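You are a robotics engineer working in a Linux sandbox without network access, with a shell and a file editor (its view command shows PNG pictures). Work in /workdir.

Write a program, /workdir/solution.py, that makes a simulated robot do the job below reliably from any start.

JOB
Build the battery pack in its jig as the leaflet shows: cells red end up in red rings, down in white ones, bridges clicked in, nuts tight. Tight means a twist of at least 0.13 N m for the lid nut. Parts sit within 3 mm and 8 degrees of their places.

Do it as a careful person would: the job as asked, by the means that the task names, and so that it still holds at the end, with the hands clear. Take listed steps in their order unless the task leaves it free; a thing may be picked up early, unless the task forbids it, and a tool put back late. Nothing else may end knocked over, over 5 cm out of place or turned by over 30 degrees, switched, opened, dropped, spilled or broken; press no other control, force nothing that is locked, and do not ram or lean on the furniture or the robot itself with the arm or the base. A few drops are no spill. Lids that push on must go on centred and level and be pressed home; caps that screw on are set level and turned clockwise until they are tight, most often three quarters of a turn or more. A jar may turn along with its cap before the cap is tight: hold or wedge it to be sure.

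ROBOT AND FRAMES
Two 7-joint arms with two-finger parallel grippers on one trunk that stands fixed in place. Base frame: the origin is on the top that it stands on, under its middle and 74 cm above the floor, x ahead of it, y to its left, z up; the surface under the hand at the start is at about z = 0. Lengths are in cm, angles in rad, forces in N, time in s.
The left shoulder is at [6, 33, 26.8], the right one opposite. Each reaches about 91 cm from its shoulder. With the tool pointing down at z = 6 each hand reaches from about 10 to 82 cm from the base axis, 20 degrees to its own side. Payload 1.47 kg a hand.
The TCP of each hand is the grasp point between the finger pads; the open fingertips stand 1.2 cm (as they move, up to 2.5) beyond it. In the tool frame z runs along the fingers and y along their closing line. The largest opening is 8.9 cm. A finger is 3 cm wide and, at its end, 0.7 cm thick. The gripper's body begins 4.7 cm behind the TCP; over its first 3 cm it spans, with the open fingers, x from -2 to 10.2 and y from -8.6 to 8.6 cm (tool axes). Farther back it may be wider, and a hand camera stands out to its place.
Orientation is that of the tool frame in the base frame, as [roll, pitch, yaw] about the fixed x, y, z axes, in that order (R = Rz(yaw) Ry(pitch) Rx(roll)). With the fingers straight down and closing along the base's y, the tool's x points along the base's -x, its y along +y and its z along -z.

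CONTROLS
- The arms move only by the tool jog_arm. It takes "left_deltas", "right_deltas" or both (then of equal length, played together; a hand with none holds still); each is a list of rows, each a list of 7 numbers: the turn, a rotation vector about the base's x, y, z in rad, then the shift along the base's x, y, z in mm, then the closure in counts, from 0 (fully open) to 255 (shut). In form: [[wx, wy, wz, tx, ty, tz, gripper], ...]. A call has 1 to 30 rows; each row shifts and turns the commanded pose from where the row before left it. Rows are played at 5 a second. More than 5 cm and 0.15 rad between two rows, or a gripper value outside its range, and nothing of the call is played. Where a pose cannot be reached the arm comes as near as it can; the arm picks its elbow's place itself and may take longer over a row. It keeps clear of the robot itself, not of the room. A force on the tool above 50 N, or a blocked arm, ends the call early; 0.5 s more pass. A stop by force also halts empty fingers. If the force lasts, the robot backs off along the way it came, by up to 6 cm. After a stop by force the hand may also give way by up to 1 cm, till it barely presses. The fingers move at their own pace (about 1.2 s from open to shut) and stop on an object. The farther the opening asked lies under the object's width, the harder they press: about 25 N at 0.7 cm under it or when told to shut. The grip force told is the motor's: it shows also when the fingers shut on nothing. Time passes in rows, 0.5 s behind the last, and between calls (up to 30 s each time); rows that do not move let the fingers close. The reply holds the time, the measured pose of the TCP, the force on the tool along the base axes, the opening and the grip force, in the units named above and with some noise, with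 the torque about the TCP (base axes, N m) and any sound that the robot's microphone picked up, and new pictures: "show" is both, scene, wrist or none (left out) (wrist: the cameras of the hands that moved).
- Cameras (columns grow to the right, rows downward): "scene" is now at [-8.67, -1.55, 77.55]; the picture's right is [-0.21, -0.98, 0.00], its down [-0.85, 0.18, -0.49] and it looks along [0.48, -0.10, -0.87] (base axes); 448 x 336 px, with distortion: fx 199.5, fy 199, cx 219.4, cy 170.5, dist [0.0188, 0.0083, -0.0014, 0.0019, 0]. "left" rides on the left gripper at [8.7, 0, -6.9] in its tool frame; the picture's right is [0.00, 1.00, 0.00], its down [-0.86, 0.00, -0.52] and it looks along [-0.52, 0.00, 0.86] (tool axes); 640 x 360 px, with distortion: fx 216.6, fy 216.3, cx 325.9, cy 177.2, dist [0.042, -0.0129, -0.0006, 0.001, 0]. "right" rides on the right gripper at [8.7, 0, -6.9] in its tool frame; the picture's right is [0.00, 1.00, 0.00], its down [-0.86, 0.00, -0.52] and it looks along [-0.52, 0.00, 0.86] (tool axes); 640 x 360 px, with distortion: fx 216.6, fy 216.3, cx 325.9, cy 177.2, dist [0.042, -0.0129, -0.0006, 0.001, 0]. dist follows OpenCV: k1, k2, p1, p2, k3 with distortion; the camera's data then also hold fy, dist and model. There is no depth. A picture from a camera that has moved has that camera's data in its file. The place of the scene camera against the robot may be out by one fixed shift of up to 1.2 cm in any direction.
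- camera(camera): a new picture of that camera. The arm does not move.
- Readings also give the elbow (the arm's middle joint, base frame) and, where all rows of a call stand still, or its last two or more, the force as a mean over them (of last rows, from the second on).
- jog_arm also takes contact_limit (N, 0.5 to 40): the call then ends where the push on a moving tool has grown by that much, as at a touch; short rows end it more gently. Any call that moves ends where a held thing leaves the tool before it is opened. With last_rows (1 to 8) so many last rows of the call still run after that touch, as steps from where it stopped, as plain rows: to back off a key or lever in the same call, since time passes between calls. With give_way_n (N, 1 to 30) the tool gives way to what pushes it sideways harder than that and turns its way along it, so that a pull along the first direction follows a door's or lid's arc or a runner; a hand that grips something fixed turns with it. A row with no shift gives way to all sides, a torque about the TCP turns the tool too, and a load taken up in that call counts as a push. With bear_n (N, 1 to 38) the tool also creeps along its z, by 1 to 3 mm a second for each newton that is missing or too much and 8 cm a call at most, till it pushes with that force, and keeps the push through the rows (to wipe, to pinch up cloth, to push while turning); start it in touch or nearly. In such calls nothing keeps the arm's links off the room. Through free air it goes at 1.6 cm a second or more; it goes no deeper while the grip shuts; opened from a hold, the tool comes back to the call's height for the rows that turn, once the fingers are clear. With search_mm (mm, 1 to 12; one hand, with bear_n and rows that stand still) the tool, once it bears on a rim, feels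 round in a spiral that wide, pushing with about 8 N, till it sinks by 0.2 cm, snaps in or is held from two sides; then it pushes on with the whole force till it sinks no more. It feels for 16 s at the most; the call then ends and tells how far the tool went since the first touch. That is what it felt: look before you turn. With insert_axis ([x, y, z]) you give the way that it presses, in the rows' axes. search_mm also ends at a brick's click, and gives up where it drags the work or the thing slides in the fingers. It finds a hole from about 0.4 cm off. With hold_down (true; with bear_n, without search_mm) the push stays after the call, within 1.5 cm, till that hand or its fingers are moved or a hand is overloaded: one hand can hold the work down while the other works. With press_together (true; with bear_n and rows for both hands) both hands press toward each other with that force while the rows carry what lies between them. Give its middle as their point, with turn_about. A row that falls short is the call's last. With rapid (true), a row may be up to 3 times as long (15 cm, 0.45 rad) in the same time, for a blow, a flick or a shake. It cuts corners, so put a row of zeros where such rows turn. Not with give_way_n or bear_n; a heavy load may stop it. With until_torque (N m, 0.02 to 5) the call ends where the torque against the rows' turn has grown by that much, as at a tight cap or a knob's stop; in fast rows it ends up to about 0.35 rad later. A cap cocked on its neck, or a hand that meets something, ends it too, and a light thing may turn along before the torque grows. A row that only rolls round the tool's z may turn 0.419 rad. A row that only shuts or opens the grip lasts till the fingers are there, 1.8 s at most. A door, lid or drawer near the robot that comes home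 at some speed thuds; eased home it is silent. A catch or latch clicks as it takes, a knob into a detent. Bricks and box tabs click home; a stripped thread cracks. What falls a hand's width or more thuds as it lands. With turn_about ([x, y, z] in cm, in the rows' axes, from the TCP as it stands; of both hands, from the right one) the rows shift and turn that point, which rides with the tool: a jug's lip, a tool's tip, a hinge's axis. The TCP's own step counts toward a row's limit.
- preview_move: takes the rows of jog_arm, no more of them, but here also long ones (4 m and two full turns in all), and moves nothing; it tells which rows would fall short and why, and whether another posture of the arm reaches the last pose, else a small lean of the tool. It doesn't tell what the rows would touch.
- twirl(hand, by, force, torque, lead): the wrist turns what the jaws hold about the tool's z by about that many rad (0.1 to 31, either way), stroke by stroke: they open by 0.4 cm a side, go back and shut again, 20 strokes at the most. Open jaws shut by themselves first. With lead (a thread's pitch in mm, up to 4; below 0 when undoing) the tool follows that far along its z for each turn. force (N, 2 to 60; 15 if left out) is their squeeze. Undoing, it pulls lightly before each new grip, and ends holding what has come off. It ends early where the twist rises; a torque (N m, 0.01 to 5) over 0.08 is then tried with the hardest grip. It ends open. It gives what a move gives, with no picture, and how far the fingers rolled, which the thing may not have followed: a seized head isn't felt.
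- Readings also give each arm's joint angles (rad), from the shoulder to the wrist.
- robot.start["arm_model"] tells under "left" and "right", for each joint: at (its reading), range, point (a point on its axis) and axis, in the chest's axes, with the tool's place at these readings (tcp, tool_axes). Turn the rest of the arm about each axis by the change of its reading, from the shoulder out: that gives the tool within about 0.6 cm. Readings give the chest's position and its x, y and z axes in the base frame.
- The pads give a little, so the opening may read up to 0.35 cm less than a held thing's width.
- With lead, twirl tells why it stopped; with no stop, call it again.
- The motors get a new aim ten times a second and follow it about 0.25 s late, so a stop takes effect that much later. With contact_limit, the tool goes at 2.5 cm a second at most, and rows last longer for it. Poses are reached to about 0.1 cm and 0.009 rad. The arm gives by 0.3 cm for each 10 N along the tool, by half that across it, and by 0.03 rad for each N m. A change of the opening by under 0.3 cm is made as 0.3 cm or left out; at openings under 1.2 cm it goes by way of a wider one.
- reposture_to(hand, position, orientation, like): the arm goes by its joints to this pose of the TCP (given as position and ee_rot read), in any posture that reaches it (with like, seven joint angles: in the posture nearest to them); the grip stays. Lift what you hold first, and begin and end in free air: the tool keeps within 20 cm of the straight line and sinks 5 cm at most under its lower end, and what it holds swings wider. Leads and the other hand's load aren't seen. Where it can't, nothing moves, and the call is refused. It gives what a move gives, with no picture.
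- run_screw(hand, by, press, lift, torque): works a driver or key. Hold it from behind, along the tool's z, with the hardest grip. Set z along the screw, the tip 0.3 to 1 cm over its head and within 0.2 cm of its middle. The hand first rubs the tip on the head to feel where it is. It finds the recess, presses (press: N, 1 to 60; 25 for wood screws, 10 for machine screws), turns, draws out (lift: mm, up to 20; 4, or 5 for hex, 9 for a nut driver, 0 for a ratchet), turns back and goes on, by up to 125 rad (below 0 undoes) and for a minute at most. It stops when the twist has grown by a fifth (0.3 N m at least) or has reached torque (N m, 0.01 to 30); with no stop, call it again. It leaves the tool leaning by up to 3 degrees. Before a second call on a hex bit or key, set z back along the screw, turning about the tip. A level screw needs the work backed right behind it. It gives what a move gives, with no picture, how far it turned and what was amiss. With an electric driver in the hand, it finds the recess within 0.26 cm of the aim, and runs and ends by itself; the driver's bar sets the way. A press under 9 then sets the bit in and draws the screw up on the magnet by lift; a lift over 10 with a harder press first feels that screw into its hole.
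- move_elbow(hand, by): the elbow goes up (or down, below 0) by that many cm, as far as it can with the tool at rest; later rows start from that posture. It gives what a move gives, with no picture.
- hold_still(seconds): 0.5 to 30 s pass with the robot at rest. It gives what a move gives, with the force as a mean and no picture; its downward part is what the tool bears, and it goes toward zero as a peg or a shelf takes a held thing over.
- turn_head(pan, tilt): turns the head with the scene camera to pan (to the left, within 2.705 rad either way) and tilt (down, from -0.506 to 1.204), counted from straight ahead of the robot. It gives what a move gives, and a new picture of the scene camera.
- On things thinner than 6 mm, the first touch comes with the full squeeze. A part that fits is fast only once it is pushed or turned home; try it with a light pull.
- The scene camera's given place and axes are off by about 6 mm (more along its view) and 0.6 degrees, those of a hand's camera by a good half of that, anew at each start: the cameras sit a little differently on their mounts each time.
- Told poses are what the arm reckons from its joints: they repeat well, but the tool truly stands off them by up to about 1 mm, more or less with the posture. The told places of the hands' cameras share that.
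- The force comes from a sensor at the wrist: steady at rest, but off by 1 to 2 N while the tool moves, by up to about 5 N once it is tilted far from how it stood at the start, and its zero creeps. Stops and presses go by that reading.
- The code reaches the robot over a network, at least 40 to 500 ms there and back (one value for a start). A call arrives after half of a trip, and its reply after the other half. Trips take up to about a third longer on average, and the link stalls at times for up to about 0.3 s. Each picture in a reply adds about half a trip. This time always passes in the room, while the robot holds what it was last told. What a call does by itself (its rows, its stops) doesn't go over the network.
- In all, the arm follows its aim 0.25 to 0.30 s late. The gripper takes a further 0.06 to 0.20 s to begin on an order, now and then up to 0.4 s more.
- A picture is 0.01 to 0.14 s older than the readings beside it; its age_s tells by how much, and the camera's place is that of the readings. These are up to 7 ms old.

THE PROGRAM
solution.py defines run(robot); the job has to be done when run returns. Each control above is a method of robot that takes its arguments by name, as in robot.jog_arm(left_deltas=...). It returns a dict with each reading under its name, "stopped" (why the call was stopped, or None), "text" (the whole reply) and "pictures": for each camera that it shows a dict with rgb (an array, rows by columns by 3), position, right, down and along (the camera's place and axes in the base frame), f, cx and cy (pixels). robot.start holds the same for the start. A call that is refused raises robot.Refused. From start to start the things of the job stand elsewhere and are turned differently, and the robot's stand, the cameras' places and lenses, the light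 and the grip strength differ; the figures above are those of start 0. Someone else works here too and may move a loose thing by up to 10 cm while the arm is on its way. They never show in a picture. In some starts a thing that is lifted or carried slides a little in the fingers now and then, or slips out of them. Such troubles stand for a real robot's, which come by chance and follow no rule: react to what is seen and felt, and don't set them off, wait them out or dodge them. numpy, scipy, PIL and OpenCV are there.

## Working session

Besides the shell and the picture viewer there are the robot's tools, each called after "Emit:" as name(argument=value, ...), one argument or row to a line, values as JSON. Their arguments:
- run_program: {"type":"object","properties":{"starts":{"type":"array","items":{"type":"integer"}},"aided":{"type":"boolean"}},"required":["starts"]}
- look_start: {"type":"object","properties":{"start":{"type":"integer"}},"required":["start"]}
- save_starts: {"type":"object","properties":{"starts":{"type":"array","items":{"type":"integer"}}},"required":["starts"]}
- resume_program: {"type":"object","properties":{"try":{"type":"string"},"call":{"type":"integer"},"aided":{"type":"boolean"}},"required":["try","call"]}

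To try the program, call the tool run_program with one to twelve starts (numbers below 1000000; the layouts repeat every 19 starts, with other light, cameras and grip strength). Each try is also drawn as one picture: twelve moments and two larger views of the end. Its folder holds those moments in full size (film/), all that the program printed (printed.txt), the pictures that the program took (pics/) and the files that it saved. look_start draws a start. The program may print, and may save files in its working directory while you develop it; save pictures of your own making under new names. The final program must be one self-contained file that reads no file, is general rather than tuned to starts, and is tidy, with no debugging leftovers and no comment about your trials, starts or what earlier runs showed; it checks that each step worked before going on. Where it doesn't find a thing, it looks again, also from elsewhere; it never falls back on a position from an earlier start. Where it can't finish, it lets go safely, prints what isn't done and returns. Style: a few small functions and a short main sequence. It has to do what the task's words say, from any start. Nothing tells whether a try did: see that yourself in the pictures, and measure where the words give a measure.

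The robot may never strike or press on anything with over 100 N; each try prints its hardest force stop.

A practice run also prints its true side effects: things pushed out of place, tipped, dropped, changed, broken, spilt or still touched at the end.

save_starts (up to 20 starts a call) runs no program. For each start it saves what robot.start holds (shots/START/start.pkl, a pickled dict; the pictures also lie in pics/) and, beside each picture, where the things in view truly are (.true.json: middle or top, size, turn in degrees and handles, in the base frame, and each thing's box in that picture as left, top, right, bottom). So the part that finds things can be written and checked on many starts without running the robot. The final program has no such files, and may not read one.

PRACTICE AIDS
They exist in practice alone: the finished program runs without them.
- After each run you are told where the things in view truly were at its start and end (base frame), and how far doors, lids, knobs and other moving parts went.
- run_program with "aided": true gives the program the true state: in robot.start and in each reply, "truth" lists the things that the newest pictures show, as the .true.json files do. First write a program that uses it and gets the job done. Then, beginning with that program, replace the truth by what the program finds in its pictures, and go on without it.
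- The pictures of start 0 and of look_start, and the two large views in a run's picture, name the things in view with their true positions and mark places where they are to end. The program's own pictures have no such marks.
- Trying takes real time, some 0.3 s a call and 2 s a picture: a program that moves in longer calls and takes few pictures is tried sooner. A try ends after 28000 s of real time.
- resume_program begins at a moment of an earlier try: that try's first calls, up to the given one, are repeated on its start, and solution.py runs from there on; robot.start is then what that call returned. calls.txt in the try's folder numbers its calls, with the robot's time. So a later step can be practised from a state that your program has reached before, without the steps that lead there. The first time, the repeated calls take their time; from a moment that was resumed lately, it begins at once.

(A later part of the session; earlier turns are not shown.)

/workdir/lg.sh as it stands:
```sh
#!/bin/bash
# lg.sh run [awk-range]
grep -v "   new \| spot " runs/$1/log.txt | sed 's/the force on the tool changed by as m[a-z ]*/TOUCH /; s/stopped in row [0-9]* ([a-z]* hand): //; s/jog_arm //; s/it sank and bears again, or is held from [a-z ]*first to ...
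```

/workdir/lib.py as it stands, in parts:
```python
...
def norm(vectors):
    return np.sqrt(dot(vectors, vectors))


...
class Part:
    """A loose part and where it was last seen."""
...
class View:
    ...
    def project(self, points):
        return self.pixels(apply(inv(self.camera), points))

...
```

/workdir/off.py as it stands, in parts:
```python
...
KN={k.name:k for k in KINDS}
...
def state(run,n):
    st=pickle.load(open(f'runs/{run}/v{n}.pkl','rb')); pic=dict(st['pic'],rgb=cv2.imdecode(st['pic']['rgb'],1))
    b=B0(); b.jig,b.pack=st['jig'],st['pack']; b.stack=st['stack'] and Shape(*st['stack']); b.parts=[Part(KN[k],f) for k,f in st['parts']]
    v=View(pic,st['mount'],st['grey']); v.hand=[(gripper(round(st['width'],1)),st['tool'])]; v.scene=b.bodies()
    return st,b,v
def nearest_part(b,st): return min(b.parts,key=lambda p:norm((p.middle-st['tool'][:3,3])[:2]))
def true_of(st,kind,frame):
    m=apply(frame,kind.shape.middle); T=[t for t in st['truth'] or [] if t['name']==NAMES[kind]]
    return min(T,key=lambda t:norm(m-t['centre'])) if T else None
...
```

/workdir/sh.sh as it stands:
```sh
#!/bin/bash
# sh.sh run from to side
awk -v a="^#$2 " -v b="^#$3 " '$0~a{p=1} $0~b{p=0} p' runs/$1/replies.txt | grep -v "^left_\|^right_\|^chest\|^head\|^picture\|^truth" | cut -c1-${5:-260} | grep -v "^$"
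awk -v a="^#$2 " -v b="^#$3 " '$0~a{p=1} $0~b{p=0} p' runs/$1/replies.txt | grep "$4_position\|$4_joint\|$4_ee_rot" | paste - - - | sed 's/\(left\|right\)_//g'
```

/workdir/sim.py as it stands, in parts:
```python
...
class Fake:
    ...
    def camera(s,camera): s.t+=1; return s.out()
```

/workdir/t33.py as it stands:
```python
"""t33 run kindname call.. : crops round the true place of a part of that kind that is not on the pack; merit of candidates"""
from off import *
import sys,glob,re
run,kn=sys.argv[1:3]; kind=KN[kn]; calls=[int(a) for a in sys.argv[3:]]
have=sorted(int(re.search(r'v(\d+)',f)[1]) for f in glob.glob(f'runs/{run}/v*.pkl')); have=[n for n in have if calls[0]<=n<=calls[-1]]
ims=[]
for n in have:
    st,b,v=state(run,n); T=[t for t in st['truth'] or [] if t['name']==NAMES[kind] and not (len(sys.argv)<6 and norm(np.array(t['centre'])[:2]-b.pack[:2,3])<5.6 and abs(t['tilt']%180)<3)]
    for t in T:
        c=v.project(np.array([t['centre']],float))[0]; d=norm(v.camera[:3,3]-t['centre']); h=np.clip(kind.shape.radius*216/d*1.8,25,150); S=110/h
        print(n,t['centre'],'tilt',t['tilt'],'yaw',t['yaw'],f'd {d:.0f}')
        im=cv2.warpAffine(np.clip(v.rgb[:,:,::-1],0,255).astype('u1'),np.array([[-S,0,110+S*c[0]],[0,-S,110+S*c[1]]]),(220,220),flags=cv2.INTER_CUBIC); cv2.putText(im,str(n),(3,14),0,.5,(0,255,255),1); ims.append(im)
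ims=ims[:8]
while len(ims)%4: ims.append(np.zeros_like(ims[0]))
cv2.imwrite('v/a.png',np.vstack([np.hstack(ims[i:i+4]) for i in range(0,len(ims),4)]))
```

```bash
cd /workdir && for s in 1013 1020; do ./lg.sh 019_start$s | awk '/CHAOS drop board/{f=1} f' | grep -v "TROUBLE the held\|recover\|^.*search$\|reposture" | cut -c1-170 | head -11; echo; done; python3 t33.py 019_start1013 board 245 262; cp v/a.png v/b.png;  python3 t33.py 019_start1020 board 310 330; python3 -c "
import cv2,numpy as np
cv2.imwrite('v/a.png',np.vstack([cv2.imread('v/b.png')[:220],cv2.imread('v/a.png')[:220]]))"
```

```text
 722.0 #236 CHAOS drop board [26.5 -9.49 14.57]
 723.7 #237 left {} None heard: thud [ 26.55 -10.7 16.57] F [ 0.5 -0.3 0.5] w 1.99
 728.8 #240 regain
 764.9 #248 SEATED False 0.04 0.04 board [33.48 -9.46 10.3 ] t0 y-89.5 err [7.08 0.14 8.4 ] t0 y-90.0
 764.9 #248 plan left cost 2.9 g2.0 w2.0 lean 0,0 yaw 1,0 from [26.41 -9.61 1.9 ]
 773.7 #249 refresh True [0.06 0. ] [0.38, 0.73, 0.73, 0.76] board [26.43 -9.67 1.9 ] t0 y-89.3 err [ 0.03 -0.07 -0. ] t0 y-90.0
 781.1 #252 grip 2.21
 782.7 #253 attempt TROUBLE a board lies askew in the fingers
 784.9 #254 set_down
 791.8 #256 left {'cl': 4} TOUCH [ 26.44 -10.98 3.9 ] F [ 0.5 -0.2 0.6] w 2.21
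 796.9 #259 plan left cost 2.9 g2.0 w2.0 lean 0,0 yaw 1,0 from [26.43 -9.67 1.9 ]

1073.4 #321 CHAOS drop board [21.55 -9.35 14.7 ]
1081.5 #325 regain
1118.1 #333 SEATED False 0.03 0.04 board [28.54 -9.43 10.3 ] t0 y-90.7 err [6.44 0.47 8.4 ] t0 y-85.0
1125.5 #334 plan right cost 3.4 g2.0 w2.0 lean 0,0 yaw 5,-1 from [22.14 -9.88 1.9 ]
1133.1 #335 refresh True [0. 0.] [0.2, 0.19, 0.19, 0.2] board [22.14 -9.88 1.9 ] t0 y-84.9 err [ 0.04 0.02 -0. ] t0 y-85.0
1142.8 #340 grip 2.2
1144.5 #341 attempt TROUBLE a board lies askew in the fingers
1146.9 #342 set_down
1154.2 #344 right {'cl': 4} TOUCH [ 22.29 -11.07 4.01] F [-0.5 0.6 1.3] w 2.2
1159.7 #347 plan right cost 3.3 g2.0 w2.0 lean 0,0 yaw 5,-1 from [22.14 -9.88 1.9 ]
1162.2 #348 refresh True [0. 0.] [0.2, 0.19, 0.19, 0.2] board [22.14 -9.88 1.9 ] t0 y-84.9 err [ 0.04 0.02 -0. ] t0 y-85.0

246 [26.4, -9.6, 1.9] tilt 0 yaw -90.0 d 29
248 [26.4, -9.6, 1.9] tilt 0 yaw -90.0 d 30
249 [26.4, -9.6, 1.9] tilt 0 yaw -90.0 d 17
260 [26.4, -9.7, 1.9] tilt 0 yaw -90.0 d 17
314 [27.5, -37.0, 1.9] tilt 0 yaw 2.0 d 34
315 [27.5, -37.0, 1.9] tilt 0 yaw 2.0 d 18
321 [21.5, -9.4, 14.7] tilt 0 yaw -90.0 d 13
327 [22.1, -9.9, 1.9] tilt 0 yaw -85.0 d 23
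329 [22.1, -9.9, 1.9] tilt 0 yaw -85.0 d 24
```

View /workdir/v/a.png

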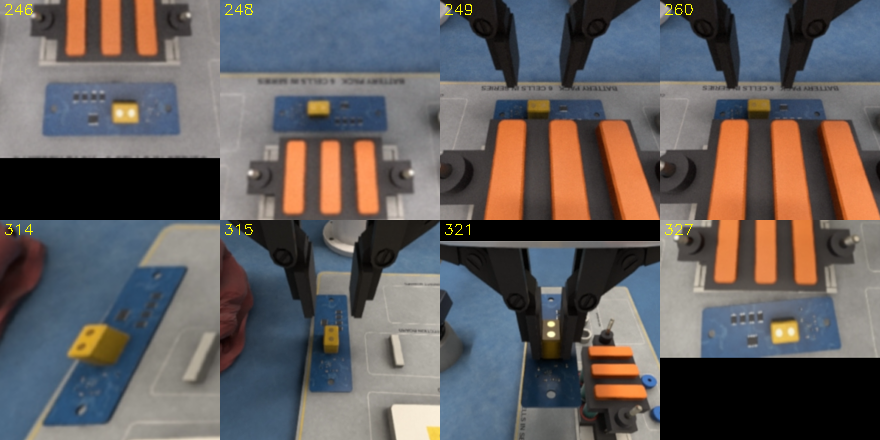

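```bash
cd /workdir && ./lg.sh 019_start1008 | awk '/CHAOS drop/{f=1} f' | grep -v "TROUBLE the held\|recover\|^.*search$\|attempt TROUBLE\|line_up\|inspect\|TOUCH\|lower" | cut -c1-150 | head -42; grep -n -A3 -m3 "fall short\|fell short\|falls short" runs/019_start1008/replies.txt | cut -c1-330 | grep -v "left_\|right_" | head
```

```text
 277.6 #90 CHAOS drop upper holder [43.65 16.67 11.27]
 279.0 #91 left {} None heard: thud [43.2 14.86 16.09] F [0.2 0.6 0.1] w 6.73
 284.8 #94 regain
 311.9 #100 SEATED False 0.2 0.57 upper holder [33.52 -9.63 7.95] t0 y-89.7 err [-10.08 -26.33 5.85] t0 y-175.0
 311.9 #100 plan left cost 2.9 g1.4 w6.05 lean 0,0 yaw 5,90 from [43.6 16.56 2.05]
 319.5 #101 refresh True [0.05 0. ] [0.87, 0.87, 0.87, 0.87] upper holder [43.64 16.59 2.05] t0 y4.6 err [ 0.04 -0.11 -0.05] t0 y-175.0
 327.9 #105 grip 6.09
 347.1 #111 lead_in True -0.01 [-0.5 1.2 0.9]
 350.8 #113 SEATED True 0.81 0.99 upper holder [33.51 -9.58 7.95] t0 y-89.8 err [ 0.01 -0.08 -0.05] t0 y-90.0
 350.8 #113 plan left cost 2.1 g0.0 w1.4 lean 0,0 yaw -49,0 from [ 23.57 -17.49 1.5 ]
 359.2 #114 refresh True [0.1 0. ] [0.67, 0.81, 0.85, 0.85] bridge [ 23.49 -17.55 1.5 ] t0 y131.6 err [-0.01 -0.15 0. ] t0 y42.0
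 366.2 #117 grip 1.39
 378.9 #122 lead_in True 0.14 [0. 1. 1.]
 381.0 #123 left {'bear_n': 22} None heard: snap [33.71 -7.05 10.96] F [-4.6 8.7 22. ] w 1.39
 385.5 #125 SEATED True 0.96 0.98 bridge [33.52 -7. 8.4 ] t0 y0.2 err [ 0.02 -0.1 0. ] t0 y90.0
 385.5 #125 plan left cost 3.1 g0.0 w1.4 lean 0,0 yaw -39,0 from [ 7.46 -14.46 0.7 ]
 391.2 #127 travel TROUBLE the arm fell short of a pose
 392.8 #128 plan left cost 3.6 g0.0 w1.4 lean 0,0 yaw 141,-180 from [ 7.46 -14.46 0.7 ]
 395.3 #130 travel TROUBLE reposture_to was refused: it found no way there; nothing moved
 396.6 #131 plan right cost 3.7 g0.0 w1.4 lean 0,0 yaw -117,0 from [ 29.12 -34.91 1.5 ]
 409.8 #134 left reposture_to {} None [26.39 64.77 40.05] F [0.1 0.5 0.2] w 2.48
 415.3 #135 refresh True [0.04 0.03] [0.62, 0.96, 0.82, 0.78] bridge [ 29.09 -34.93 1.5 ] t0 y61.0 err [-0.01 0.07 0. ] t0 y-28.0
 423.8 #139 grip 1.39
 441.3 #146 lead_in True 0.33 [-3.6 -2. 7.8]
 445.4 #148 right {'bear_n': 28} None heard: snap [33.55 -9.36 10.79] F [-11.2 -6.9 27.5] w 1.39
 450.0 #150 SEATED True 0.96 0.94 bridge [33.52 -9.47 8.4 ] t0 y0.2 err [-0.08 -0.07 0. ] t0 y90.0
 450.0 #150 plan left cost 5.7 g2.0 w4.96 lean 0,0 yaw 51,90 from [ 7.46 -14.46 0.7 ]
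 466.1 #154 travel TROUBLE the arm fell short of a pose
 467.3 #155 plan left cost 5.6 g0.0 w1.4 lean 0,0 yaw -39,0 from [ 7.46 -14.46 0.7 ]
 469.9 #157 travel TROUBLE reposture_to was refused: it found no way there; nothing moved
 471.2 #158 plan left cost 6.1 g0.0 w1.4 lean 0,0 yaw 141,-180 from [ 7.46 -14.46 0.7 ]
 473.3 #160 travel TROUBLE reposture_to was refused: it found no way there; nothing moved
 474.6 #161 plan left cost 6.5 g2.0 w4.96 lean 0,0 yaw 51,90 from [ 7.46 -14.46 0.7 ]
 479.1 #163 travel TROUBLE the arm fell short of a pose
 480.2 #164 plan left cost 7.6 g0.0 w1.4 lean 0,0 yaw -39,0 from [ 7.46 -14.46 0.7 ]
 482.9 #166 travel TROUBLE reposture_to was refused: it found no way there; nothing moved
 484.2 #167 plan left cost 8.1 g0.0 w1.4 lean 0,0 yaw 141,-180 from [ 7.46 -14.46 0.7 ]
 486.3 #169 travel TROUBLE reposture_to was refused: it found no way there; nothing moved
 487.6 #170 plan left cost 8.4 g2.0 w4.96 lean 0,0 yaw 51,90 from [ 7.46 -14.46 0.7 ]
 491.9 #172 travel TROUBLE the arm fell short of a pose
 493.1 #173 plan left cost 9.6 g0.0 w1.4 lean 0,0 yaw -39,0 from [ 7.46 -14.46 0.7 ]
 495.2 #175 travel TROUBLE reposture_to was refused: it found no way there; nothing moved
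```

```bash
cd /workdir && ./sh.sh 019_start1008 126 128 left 420;  ./sh.sh 019_start1008 153 155 left 420; cat t31.py | head -30; ./lg.sh 019_start1008 | grep "plan" | tail -9 | cut -c1-130
```

```text
#126 left jog_arm {'left_deltas': 15, 'show': 'wrist'} clock: 390.0
left hand out of reach, approached as far as the arm can: row 10 (row 10: the arm would meet the other arm; short by 0.4 cm and 0.017 rad)
left joints allow a turn about the tool's z of: [0.524, -1.222]
#127 left jog_arm {'left_deltas': 3, 'show': 'wrist'} clock: 391.2
left hand out of reach, approached as far as the arm can: row 1 (row 1: the arm would meet the other arm; short by 3.7 cm and 0.035 rad)
left joints allow a turn about the tool's z of: [0.524, -1.222]
position: [10.83, -14.2, 16.04]	ee_rot: [-3.14, 0.0, -0.594]	joint angles: [0.855, 0.117, 0.63, 2.131, -0.087, 0.92, 0.941]
position: [10.79, -14.18, 15.92]	ee_rot: [-3.142, 0.002, -0.601]	joint angles: [0.853, 0.119, 0.63, 2.133, -0.087, 0.916, 0.934]
#153 left jog_arm {'left_deltas': 9, 'show': 'wrist'} clock: 464.9
left hand out of reach, approached as far as the arm can: row 5 (row 5: the arm would meet the other arm; short by 3.1 cm and 0.017 rad)
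left joints allow a turn about the tool's z of: [0.873, -0.524]
#154 left jog_arm {'left_deltas': 4, 'show': 'wrist'} clock: 466.1
left hand out of reach, approached as far as the arm can: row 1 (row 1: the arm would meet the other arm; short by 2.5 cm and 0.0 rad)
left joints allow a turn about the tool's z of: [2.094, -0.524]
position: [10.61, -13.85, 16.66]	ee_rot: [-3.138, -0.002, 0.921]	joint angles: [0.281, 0.222, 1.241, 2.128, -0.255, 0.96, 2.585]
position: [10.53, -13.81, 16.46]	ee_rot: [-3.138, -0.002, 0.921]	joint angles: [0.286, 0.225, 1.237, 2.133, -0.258, 0.955, 2.588]
from off import *
import re,glob,sys
S=pickle.load(open('shots/0/start.pkl','rb'))
chest=pose(np.array(S["chest axes"]).T,S["chest position"]); C={s:Chain(S['arm_model'][s],chest) for s in('left','right')}
rows=[]
for d in sorted(glob.glob(f'runs/{sys.argv[1]}')):
    for b in re.split(r'^(?=#\d+ )',open(d+'/replies.txt').read(),flags=re.M):
        m=re.match(r'#(\d+) (\w+) (\w+)',b)
        if not m or m[3]=='camera': continue
        J={s:np.array([eval(re.search(s+r'_joint angles: (\[.*?\])',b)[1])]) for s in C}
        me=m[2]; ot='left' if me=='right' else 'right'
        A,B=C[me].balls(J[me])[0],C[ot].balls(J[ot])[0]
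        G=norm(A[:,None,:3]-B[None,:,:3])-A[:,None,3]-B[None,:,3]; i,j=np.unravel_index(G.argmin(),G.shape)
        why=re.search(r'out of reach.*?\((.*)\)',b)
        rows.append((G.min(),d[5:],m[1],me,i,j,why and why[1][:90],A[i,:3].round(0)))
rows.sort(key=lambda r:r[0])
for r in rows:
    if r[6] or r[0]<3.2: print(f'{r[0]:.1f}',*r[1:])
 493.1 #173 plan left cost 9.6 g0.0 w1.4 lean 0,0 yaw -39,0 from [ 7.46 -14.46 0.7 ]
 496.5 #176 plan left cost 10.1 g0.0 w1.4 lean 0,0 yaw 141,-180 from [ 7.46 -14.46 0.7 ]
 500.0 #179 plan left cost 10.4 g2.0 w4.96 lean 0,0 yaw 51,90 from [ 7.46 -14.46 0.7 ]
 505.4 #182 plan left cost 11.6 g0.0 w1.4 lean 0,0 yaw -39,0 from [ 7.46 -14.46 0.7 ]
 509.4 #185 plan left cost 11.7 g2.1 w1.4 lean 15,15 yaw 141,-180 from [ 7.46 -14.46 0.7 ]
 570.4 #206 plan left cost 1.8 g0.0 w1.4 lean 0,0 yaw -4,0 from [ 23.94 -17.88 1.5 ]
 581.5 #207 plan None
 581.5 #207 plan None
 581.5 #207 plan_handover left cost 8.8 g5.1 w4.96 lean 5,90 yaw 85,0 from [ 23.66 -17.99 1.49]
```

```bash
cd /workdir && python3 t31.py '01[89]*' | awk '{print}' | cut -c1-170 | (head -5; echo ...; grep -v None | awk '!s[$2 $5 $6 $10 $11 $12 $13 $14]++' | head -50); grep -h "right_joint" runs/019_start1008/replies.txt | sed -n 127p;  grep -c "" /dev/null
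```

```text
-2.4 019_start93 150 right 21 21 None [45. -2. 29.]
-2.3 019_start93 149 right 21 21 None [45. -2. 29.]
-2.2 019_start1013 210 left 21 21 None [45.  2. 29.]
-2.2 019_start1013 211 right 21 21 None [44. -1. 29.]
-2.2 019_start1013 209 left 21 21 None [45.  2. 29.]
...
[44. -6. 27.]
2.4 019_start1008 126 left 19 5 row 10: the arm would meet the other arm; short by 0.4 cm and 0.017 rad [  9. -17.  23.]
2.4 019_start99 299 right 20 3 row 10: the arm would meet the other arm; short by 1.3 cm and 0.122 rad [18. 34. 34.]
2.9 019_start1018 77 right 17 3 row 2: the arm would meet the other arm; short by 2.4 cm and 0.0 rad [13. 16. 27.]
3.1 018_start80 132 left 19 5 row 3: the arm would meet the other arm; short by 1.6 cm and 0.0 rad [ 16. -19.  23.]
3.1 019_start92 72 right 17 3 row 1: the arm would meet the other arm; short by 1.0 cm and 0.0 rad [24. 26. 25.]
3.8 019_start1008 154 left 17 5 row 1: the arm would meet the other arm; short by 2.5 cm and 0.0 rad [ 11. -14.  30.]
right_joint angles: [-0.23, -0.295, -0.014, 1.843, -0.005, 1.607, 0.454]
0
```

```bash
cd /workdir && python3 t31.py '01[5-9]*' | grep -E "^[-0-9]" | awk '$6<9 && $5>8' | cut -c1-150 | awk '{k=$2 $5 $6 ($7=="None"); if(!s[k]++) print}' | sed 's/row [0-9]*: the arm would meet//' | head -40; python3 t31.py '01[5-9]*' | grep "row [0-9]*:" | grep -v "other arm" | sed 's/.*row [0-9]*: //; s/;.*//' | sort | uniq -c
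```

```text
1.8 019_start1008 131 left 19 5  the other arm; short by 1.5 cm and 0.0 rad [  9. -17.  27.]
2.0 019_start1008 128 left 19 5 None [  9. -17.  24.]
2.4 019_start99 299 right 20 3  the other arm; short by 1.3 cm and 0.122 rad [18. 34. 34.]
2.6 019_start1018 187 left 16 5 None [ 18. -20.  27.]
2.8 019_start92 129 left 17 5 None [ 19. -20.  24.]
2.8 015_start65 97 left 17 5 None [ 17. -19.  24.]
2.9 018_start84 108 left 17 5 None [ 17. -18.  24.]
2.9 019_start1018 77 right 17 3  the other arm; short by 2.4 cm and 0.0 rad [13. 16. 27.]
2.9 019_start1018 184 left 17 5 None [ 18. -20.  23.]
3.0 019_start92 131 left 16 5 None [ 19. -20.  26.]
3.0 019_start78 140 left 17 5 None [ 20. -23.  24.]
3.1 015_start73 123 left 17 5 None [ 19. -20.  24.]
3.1 018_start80 132 left 19 5  the other arm; short by 1.6 cm and 0.0 rad [ 16. -19.  23.]
3.1 019_start92 72 right 17 3  the other arm; short by 1.0 cm and 0.0 rad [24. 26. 25.]
3.1 019_start78 142 left 16 5 None [ 20. -23.  26.]
3.2 018_start84 112 left 16 5 None [ 17. -18.  26.]
3.2 019_start99 298 right 20 3 None [21. 31. 30.]
3.2 019_start1008 187 left 18 5 None [  4. -16.  28.]
3.5 015_start59 162 left 17 5  the other arm; short by 0.3 cm and 0.052 rad [ 12. -15.  30.]
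3.8 019_start1008 154 left 17 5  the other arm; short by 2.5 cm and 0.0 rad [ 11. -14.  30.]
3.9 015_start61 114 left 17 5  the other arm; short by 1.2 cm and 0.017 rad [ 15. -16.  30.]
3.9 015_start61 116 left 19 5  the other arm; short by 1.8 cm and 0.017 rad [ 17. -19.  25.]
4.5 015_start73 69 right 17 3  the other arm; short by 0.9 cm and 0.017 rad [25. 25. 30.]
4.6 015_start73 71 right 19 3  the other arm; short by 0.5 cm and 0.122 rad [22. 22. 24.]
5.2 015_start60 254 right 18 3  the other arm; short by 1.4 cm and 0.017 rad [16. 17. 30.]
10.8 015_start73 246 right 20 3 row 24: the arm is stretched; short by 0.6 cm and 0.052 rad [29. 33. 31.]
25.6 015_start69 288 right 20 6  the robot's body; short by 1.8 cm and 0.105 rad [-2. -3. 29.]
44.1 015_start69 320 right 16 7  the robot's body; short by 0.9 cm and 0.0 rad [-13. -22.  29.]
45.6 015_start60 260 right 15 8  the robot's body; short by 2.5 cm and 0.0 rad [-10. -28.  37.]
      2 the arm is stretched
      9 the arm would meet the robot's body
```

```bash
cd /workdir && ./lg.sh 019_start1012 | awk '/CHAOS drop upper/{f=1} f' | grep -v "TROUBLE the held\|recover\|^.*search$\|attempt TROUBLE\|reposture\|TOUCH" | cut -c1-165 | head -52
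```

```text
 342.4 #119 CHAOS drop upper holder [29.99 -4.67 15.4 ]
 349.0 #123 regain
 378.4 #130 SEATED False 0.18 0.56 upper holder [33.29 -9.57 7.95] t0 y-90.1 err [11.59 -5.07 6.05] t157 y72.0
 378.4 #130 plan left cost 1.6 g0.0 w6.05 lean 0,0 yaw 71,90 from [21.29 -4.48 2.05]
 386.9 #131 refresh False [0.38 0.2 ] [0.49, 0.2, 0.19, 0.17] upper holder [21.22 -4.68 2.25] t11 y70.2 err [-0.48 -0.18 0.35] t157 y72.0
 386.9 #131 plan left cost 1.6 g0.0 w6.05 lean 11,0 yaw 70,90 from [21.22 -4.68 2.25]
 390.4 #132 refresh True [0.7 0.19] [0.55, 0.16, 0.17, 0.15] upper holder [21.12 -4.51 2.86] t22 y71.4 err [-0.58 -0.01 0.96] t157 y72.0
 401.2 #137 grip 6.08
 405.5 #139 inspect [ 0.03 -0.15 -0. ] [0.12 0.07 0.05] [0.54, 0.54, 0.2, 0.18] upper holder [26.15 -9.63 14.85] t0 y-89.9 err [-0.15 -0.03 1.05] t180 y90.0
 408.7 #141 line_up pack [33.33 -9.62] -90.41 0.67 resid [-0.01 -0. ]
 414.4 #142 lower 0.99
 417.4 #144 lower 0.95
 434.6 #145 left {'bear_n': 9, 'search_mm': 5} None the left tool went since the first touch: [-0.1, 0.17, -0.15] [33.39 -9.54 9.86] F [ 1.4 -3.5 6.7] w 6.08
 434.6 #145 lead_in False 0.71 [ 1.4 -3.5 6.7]
 440.9 #147 inspect [ 0.08 0.03 -0. ] [ 0.22 0.56 -0.34] [0.5, 0.22, 0.21, 0.16] upper holder [26.4 -9.54 14.85] t1 y-89.9 err [-0.2 -0.04 0.85] t179 y90.0
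 445.0 #149 line_up pack [33.32 -9.65] -90.61 0.65 resid [-0. -0.02]
 446.2 #150 lower 5.47
 452.0 #152 lower 0.73
 469.3 #153 left {'bear_n': 9, 'search_mm': 5} None the left tool went since the first touch: [-0.04, 0.22, -0.03] [33.4 -9.51 9.84] F [ 0. -2.2 5.5] w 6.08
 469.3 #153 lead_in False 0.69 [ 0. -2.2 5.5]
 471.5 #154 inspect [-0.01 -0.04 -0. ] [0.27 0.22 0.29] [0.51, 0.2, 0.18, 0.15] upper holder [26.2 -9.27 14.37] t1 y-90.8 err [-0.2 -0.07 0.77] t179 y90.0
 477.7 #159 line_up pack [33.35 -9.6 ] -90.66 0.64 resid [ 0.06 -0. ]
 483.7 #160 lower 0.70
 486.8 #162 lower 0.67
 504.0 #163 left {'bear_n': 9, 'search_mm': 5} None the left tool went since the first touch: [-0.13, 0.36, 0.11] [33.35 -9.3 9.9 ] F [ 0.3 -11.2 7.6] w 6.08
 504.0 #163 lead_in False 0.75 [ 0.3 -11.2 7.6]
 506.0 #164 set_down
 519.9 #170 plan left cost 3.0 g0.0 w6.05 lean 22,0 yaw -109,89 from [21.12 -4.51 2.86]
 527.0 #171 refresh True [0.16 0.01] [0.57, 0.36, 0.37, 0.43] upper holder [20.98 -4.48 2.84] t21 y-108.5 err [-0.62 0.02 0.94] t158 y72.0
 533.7 #174 grip 6.08
 544.4 #177 inspect [-0.09 -0.13 -0. ] [-0.18 0.04 0. ] [0.53, 0.22, 0.21, 0.18] upper holder [26.17 -9.64 15.13] t0 y-90.8 err [-0.13 -0.04 1.03] t179 y-90.0
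 547.6 #179 line_up pack [33.35 -9.58] -90.44 0.65 resid [-0.03 -0.04]
 553.4 #180 lower 1.00
 556.4 #182 lower 0.93
 564.4 #183 left {'bear_n': 9, 'search_mm': 5} SANK: [-0.15, 0.33, 0.16] [33.3 -9.27 9.98] F [ 0.8 -2.8 -0.1] w 6.08
 564.4 #183 lead_in True 0.99 [ 0.8 -2.8 -0.1]
 567.4 #185 SEATED False 0.34 0.85 upper holder [33.35 -9.58 7.95] t0 y-90.4 err [-0.15 -0.18 0.05] t180 y-90.0
 568.7 #186 regain
 601.9 #194 SEATED True 0.54 0.98 upper holder [33.35 -9.58 7.95] t0 y-90.4 err [-0.15 -0.18 0.05] t180 y-90.0
 601.9 #194 plan left cost 2.0 g0.0 w1.4 lean 0,0 yaw 165,180 from [ 24.47 -10.61 1.5 ]
 611.4 #196 refresh False [0.89 1.45] [0.67, 0.8, 0.71, 0.71] bridge [24.62 -9.32 1.53] t83 y167.8 err [-0.18 -0.02 0.03] t90 y78.0
 611.4 #196 plan left cost 1.7 g0.0 w1.4 lean 0,0 yaw -175,180 from [ 24.36 -16.84 1.5 ]
 615.4 #197 refresh True [0.18 0.01] [0.71, 0.71, 0.85, 0.81] bridge [ 24.19 -16.91 1.5 ] t0 y5.2 err [-0.21 -0.01 0. ] t0 y-84.0
 621.5 #200 grip 1.4
 625.8 #202 inspect [-0.02 0.02 -0. ] [ 0. -1.13 0.02] [0.83, 0.85, 0.19, 0.12] bridge [33.35 -6.95 14.19] t1 y-0.2 err [-0.15 -0.05 -0.01] t0 y-90.0
 629.9 #204 line_up pack [33.32 -9.53] -90.30 0.42 resid [-0.01 0.07]
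 631.5 #205 lower 1.04
 634.4 #207 lower 1.03
 651.6 #208 left {'bear_n': 9, 'search_mm': 5} None the left tool went since the first touch: [-0.5, 0.3, -0.02] [32.86 -6.73 11.96] F [-1. -2.7 8.5] w 1.4
 651.6 #208 lead_in False 1.02 [-1. -2.7 8.5]
 653.6 #209 inspect [-0. -0.02 -0. ] [ 0. 0.15 -0.05] [0.86, 0.86, 0.12, 0.08] bridge [33.42 -6.6 13.79] t1 y-0.1 err [-0.18 -0. -0.01] t1 y-90.0
 657.9 #211 line_up pack [33.34 -9.53] -90.40 0.44 resid [-0.03 0. ]
```

```bash
cd /workdir && ./lg.sh 019_start1018 | awk '/SEATED True.*upper/{f=1} f' | grep "SEATED True\|lower\|lead_in\|twirl\|borne\|CHAOS\|snap\|bear_n\|inspect.*nut" | cut -c1-175; grep -h "^fingers rolled" runs/019_start1018/replies.txt | paste -s; for s in 88 94 78 92 93 1021; do grep -h "^fingers rolled" runs/019_start$s/replies.txt | sed 's/fingers rolled: //' | paste -s; done
```

```text
 488.7 #148 SEATED True 0.82 1.0 upper holder [33.46 0.5 7.95] t0 y-90.0 err [-0.04 -0.1 -0.05] t0 y90.0
 523.1 #160 lower 0.15
 523.1 #160 lead_in True 0.15 [0.1 0.6 0.8]
 525.3 #161 left {'bear_n': 22} None heard: snap [33.5 3.08 10.87] F [-3.6 4.8 21. ] w 1.41
 530.2 #163 SEATED True 0.94 0.97 bridge [33.43 3.15 8.4 ] t0 y0.3 err [-0.07 -0.05 0. ] t0 y90.0
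 566.2 #176 lower 0.40
 570.0 #178 lower 0.40
 587.6 #179 left {'bear_n': 9, 'search_mm': 5} None the left tool went since the first touch: [-0.34, 0.29, -0.22] [33.39 0.8 10.91] F [ 0.9 -9.1 7.2] w 5.02
 587.6 #179 lead_in True 0.17 [ 0.9 -9.1 7.2]
 589.7 #180 left {'bear_n': 22} None heard: snap [33.49 0.71 10.6 ] F [-1.5 -4.1 21.6] w 5.02
 594.2 #182 SEATED True 0.92 0.94 bridge [33.4 0.59 8.4 ] t0 y0.0 err [-0.1 -0.01 0. ] t0 y-90.0
 623.2 #191 lower 0.17
 623.2 #191 lead_in True 0.17 [-0.2 0.8 1. ]
 625.4 #192 left {'bear_n': 22} None heard: snap [33.56 -2.12 10.99] F [-6.7 7.3 22.5] w 1.41
 629.7 #194 SEATED True 0.96 0.95 bridge [33.4 -2.07 8.4 ] t0 y0.2 err [-0.2 -0.07 0. ] t0 y90.0
 646.1 #200 CHAOS drop board [ 34.23 -16.55 8.08]
 729.4 #223 lower -0.01
 729.4 #223 lead_in True -0.01 [0. 0.1 0.1]
 733.4 #225 SEATED True 0.81 0.71 board [33.45 0.57 10.3 ] t0 y-89.9 err [-0.15 0.07 -0. ] t0 y-90.0
 765.8 #237 lower 0.04
 765.8 #237 lead_in True 0.04 [-1.7 0.4 -0.2]
 769.6 #239 SEATED True 0.88 0.97 lid [33.48 0.56 10.1 ] t0 y-89.9 err [-0.12 0.06 0. ] t0 y-90.0
 786.5 #244 inspect [-0.01 0.09 -0. ] [-0.01 0.32 -0. ] [0.71, 0.7, 0.11, 0.1] nut [33.43 5.7 14.16] t0 y135.6 err [-0.17 -0. -0.04] t1 y-123.0
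 786.5 #244 CHAOS drop nut [33.43 5.7 14.16]
 828.7 #255 SEATED True 0.93 0.92 nut [33.45 5.74 11.45] t0 y-90.1 err [-0.05 0.04 -0.35] t0 y-116.0
 844.5 #260 inspect [-0.01 0.06 -0. ] [-0. 0.4 -0. ] [0.71, 0.7, 0.12, 0.12] nut [33.41 -4.71 14.2 ] t0 y150.0 err [-0.19 -0.01 -0. ] t0 y99.0
 854.0 #266 borne 0.49
 856.7 #267 lower 0.31
 856.7 #267 lead_in True 0.31 [ 0.6 -0.3 0.2]
 862.1 #270 borne -0.05
 864.7 #272 borne 3.09
 916.8 #274 left twirl {} None [33.46 -4.75 13.78] F [0.4 0.5 0. ] w 3.34
 920.8 #276 SEATED True 0.92 0.94 nut [33.44 -4.7 11.45] t0 y-90.0 err [-0.06 -0. -0.15] t0 y-100.0
 991.1 #280 left twirl {} the twist at the wrist rose to the torque asked for [33.42 -4.68 13.75] F [ 0.7 0.4 -0.1] w 3.23
1075.2 #286 left twirl {} None [33.48 5.76 13.9 ] F [0.5 0.7 0.3] w 3.23
1101.6 #287 left twirl {} the twist at the wrist rose to the torque asked for [33.51 5.77 13.82] F [0.5 0.7 0.2] w 3.23
fingers rolled: 13.998	fingers rolled: 12.811	fingers rolled: 11.257	fingers rolled: 1.606
13.998	13.998	11.222	8.029
13.998	13.998	10.559	7.994
13.998	13.998	10.786	5.969
13.998	13.998	10.28	7.383
13.998	13.998	10.804	6.772
13.998	18.151	8.639	6.702
```

```bash
cd /workdir && ./lg.sh 019_start1021 | awk '/SEATED True.*upper/{f=1} /SEATED True.*board/{f=0} f' | grep "SEATED\|lower\|lead_in\|CHAOS\|snap\|bear_n\|inspect\|attempt\|press_in \|grip\|refresh" | cut -c1-160 | head -64
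```

```text
 362.9 #120 SEATED True 0.81 0.99 upper holder [33.54 -4.45 7.95] t0 y-89.5 err [ 0.04 0.15 -0.05] t0 y90.0
 367.1 #121 refresh True [0.1 0.01] [0.6, 0.53, 0.53, 0.58] bridge [ 28.38 -24.5 1.5 ] t0 y80.4 err [-0.02 0.1 0. ] t0 y-9.0
 375.2 #124 grip 1.4
 380.3 #126 CHAOS drop bridge [ 32.94 -11.91 15.1 ]
 383.6 #128 attempt TROUBLE the held thing left the tool
 422.6 #138 SEATED False 0.03 0.02 bridge [33.52 -1.85 8.4 ] t0 y0.5 err [6.72 2.45 6.9 ] t0 y-155.0
 437.9 #139 refresh True [0.09 0.02] [0.64, 0.75, 0.9, 0.89] bridge [ 27.28 -19.62 1.5 ] t0 y0.3 err [-0.02 0.08 0. ] t0 y-90.0
 445.0 #142 grip 1.4
 450.2 #144 inspect [-0.02 0.09 0. ] [ 0.02 -0.44 0.1 ] [0.8, 0.81, 0.18, 0.14] bridge [33.56 -1.81 14.29] t0 y0.1 err [-0.04 0.09 -0.01] t0 y-89.0
 458.1 #147 lower 0.12
 458.1 #147 lead_in True 0.12 [0.5 0.6 0.6]
 460.1 #148 left {'bear_n': 22} None heard: snap [33.59 -2.04 10.96] F [-3.9 8.1 21.5] w 1.4
 464.9 #150 SEATED True 0.87 0.95 bridge [33.52 -1.83 8.4 ] t0 y0.1 err [0.02 0.07 0. ] t0 y-90.0
 469.2 #151 refresh True [0.13 0.02] [0.7, 0.87, 0.88, 0.87] bridge [26.74 -4.22 1.5 ] t0 y115.9 err [-0.06 0.08 0. ] t0 y-155.0
 479.3 #156 grip 5.01
 484.2 #158 CHAOS drop bridge [28.1 -4.46 14.3 ]
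 488.0 #160 attempt TROUBLE the held thing left the tool
 523.9 #169 SEATED False 0.03 0.02 bridge [33.53 -4.43 8.4 ] t0 y0.1 err [ 0.03 -2.53 0. ] t0 y-90.0
 555.4 #175 refresh True [0.04 0.17] [0.88, 0.67, 0.66, 0.72] bridge [ 34.42 -13.56 1.5 ] t90 y24.7 err [ 0.22 -0.56 0. ] t90 y114.0
 563.7 #178 grip 5.01
 569.5 #180 inspect [ 0.03 0.03 -0.04] [-0.11 0.66 0.27] [0.53, 0.08, 0.11, 0.1] bridge [44.25 0.64 27.36] t64 y0.6 err [-0.05 -0.56 -0.24] t116 y-50.0
 583.3 #184 grip 1.4
 607.9 #192 refresh True [0.27 0.08] [0.56, 0.31, 0.31, 0.34] bridge [41.02 10.66 1.24] t4 y-29.5 err [ 0.12 -0.04 -0.26] t180 y-120.0
 616.9 #196 grip 1.4
 627.3 #199 inspect [-0. 0.11 0.53] [0.01 0.07 0.13] [0.59, 0.62, 0.4, 0.24] bridge [33.52 -4.31 13.69] t0 y0.1 err [ 0.12 0.09 -0.81] t176 y90.0
 637.8 #204 lower -0.04
 637.8 #204 lead_in True -0.04 [0.5 0.8 0.7]
 646.4 #208 attempt TROUBLE a bridge did not click in
 677.1 #216 SEATED False 0.55 0.33 bridge [33.53 -4.46 8.4 ] t0 y0.1 err [-0.07 0.34 -0.4 ] t180 y90.0
 771.0 #233 refresh True [0.34 0. ] [0.34, 0.34, 0.79, 0.74] bridge [33.66 -4.88 8.8 ] t180 y0.5 err [ 0.06 -0.08 0. ] t180 y90.0
 778.7 #236 grip 5.01
 786.5 #238 inspect [ 0.02 -0.01 -0.07] [-0.07 0.69 0.2 ] [0.64, 0.53, 0.09, 0.07] bridge [44.13 0.69 26.94] t91 y2.2 err [ 0.03 -0.21 0.04] t91 y1.0
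 800.8 #243 grip 1.4
 814.6 #247 attempt TROUBLE the held thing left the tool; the commanded pose is now the measured one
 851.8 #256 SEATED False 0.03 0.02 bridge [33.53 -4.46 8.4 ] t0 y0.1 err [ 0.03 -2.46 0. ] t0 y-90.0
 877.9 #260 refresh True [0.13 0.11] [0.77, 0.66, 0.64, 0.77] bridge [38.85 4.15 1.45] t85 y15.0 err [ 0.15 -0.45 -0.05] t90 y-75.0
 883.1 #261 refresh True [0.17 0.11] [0.64, 0.77, 0.72, 0.71] bridge [38.87 4.03 1.5 ] t90 y15.7 err [ 0.17 -0.57 0. ] t90 y-75.0
 890.2 #264 grip 5.01
 910.9 #270 refresh True [0.13 0.11] [0.72, 0.71, 0.7, 0.69] bridge [41.09 10.65 1.5 ] t90 y14.7 err [ 0.19 -0.65 0. ] t90 y-76.0
 919.3 #274 grip 5.01
 925.0 #276 inspect [-0. -0.14 -0. ] [-0.13 0.1 0.29] [0.57, 0.24, 0.15, 0.06] bridge [44.33 0.41 27.57] t45 y-23.5 err [ 0.03 -0.49 -0.43] t135 y67.0
 939.2 #280 grip 1.4
 963.4 #288 refresh True [0.22 0.06] [0.51, 0.48, 0.46, 0.31] bridge [40.93 10.72 1.31] t3 y-60.1 err [ 0.13 -0.08 -0.19] t180 y30.0
 971.3 #291 grip 1.4
 978.9 #293 inspect [-0.01 0.11 0.58] [ 0.01 -0.17 0.15] [0.57, 0.61, 0.59, 0.31] bridge [33.52 -4.34 13.62] t0 y0.3 err [ 0.02 0.06 -0.68] t178 y-90.0
 989.6 #298 lower -0.18
 989.6 #298 lead_in True -0.18 [0. 1. 0.8]
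 998.1 #302 attempt TROUBLE a bridge did not click in
1027.2 #309 SEATED False 0.51 0.33 bridge [33.54 -4.49 8.4 ] t0 y0.1 err [-0.16 0.31 -0.4 ] t180 y-90.0
1044.2 #312 refresh True [0.57 0.09] [0.54, 0.5, 0.47, 0.54] bridge [33.89 -5.02 8.8 ] t0 y-0.6 err [ 0.19 -0.22 0. ] t180 y-90.0
1055.7 #317 grip 5.01
1059.5 #319 inspect [-0.02 -0.04 0.47] [-0.02 0.06 0.05] [0.5, 0.5, 0.27, 0.33] bridge [33.54 -4.49 13.66] t0 y0.1 err [ 0.14 -0.19 -0.34] t180 y-90.0
1068.5 #323 lower 0.07
1068.5 #323 lead_in True 0.07 [-0.2 0.1 0.7]
1077.4 #327 attempt TROUBLE a bridge did not click in
1114.6 #336 SEATED False 0.55 0.28 bridge [33.6 -4.62 8.4 ] t0 y-0.1 err [-0. -0.32 -0.4 ] t180 y-90.0
1164.8 #344 refresh False [2.48 3.03] [0.52, 0.64, 0.63, 0.66] bridge [33.62 -4.47 8.8 ] t180 y0.9 err [ 0.02 -0.17 0. ] t180 y-90.0
1171.7 #345 refresh True [0.17 0.02] [0.63, 0.66, 0.82, 0.81] bridge [33.62 -4.3 8.8 ] t180 y-0.0 err [ 0.02 -0. 0. ] t180 y-90.0
1182.1 #350 grip 5.01
1190.7 #352 inspect [ 0.02 -0.01 -0.02] [-0.07 -0.17 0.18] [0.65, 0.48, 0.07, 0.07] bridge [44.09 0.71 26.95] t90 y-0.7 err [ 0.09 -0.09 -0.05] t90 y179.0
1207.9 #359 grip 1.4
1244.2 #369 refresh True [0.12 0.01] [0.07, 0.07, 0.87, 0.87] bridge [ 26.07 -16.35 1.5 ] t0 y150.5 err [-0.03 0.15 0. ] t0 y60.0
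1252.7 #373 grip 1.4
1257.6 #375 inspect [-0.02 0.1 0. ] [0.01 0. 0. ] [0.65, 0.65, 0.17, 0.14] bridge [33.64 -4.5 14.18] t0 y-0.0 err [-0.16 0.1 -0.02] t0 y90.0
```

```bash
cd /workdir && cat > t35.py <<'E'
"""t35 run:call ... : nearest part crop"""
from off import *
import sys
ims=[]
for a in sys.argv[1:]:
    run,n=a.split(':'); st,b,v=state(run,int(n)); p=nearest_part(b,st) if not st['load'] else Part(KN[st['load'][0]],st['tool']@st['load'][1]); t=true_of(st,p.kind,p.frame)
    c=v.project(np.array([t['centre']],float))[0]; d=norm(v.camera[:3,3]-t['centre']); h=np.clip(p.kind.shape.radius*216/d*1.25,25,150); S=120/h
    im=cv2.warpAffine(np.clip(v.rgb[:,:,::-1],0,255).astype('u1'),np.array([[-S,0,120+S*c[0]],[0,-S,120+S*c[1]]]),(240,240),flags=cv2.INTER_CUBIC); cv2.putText(im,f"{n} t{t['tilt']}",(3,14),0,.5,(0,255,255),1); ims.append(im)
while len(ims)%4: ims.append(np.zeros_like(ims[0]))
cv2.imwrite('v/a.png',np.vstack([np.hstack(ims[i:i+4]) for i in range(0,len(ims),4)]))
E
python3 t35.py 019_start1021:{175,192,260,270,288,312,180,199}
```

```text
(no output)
```

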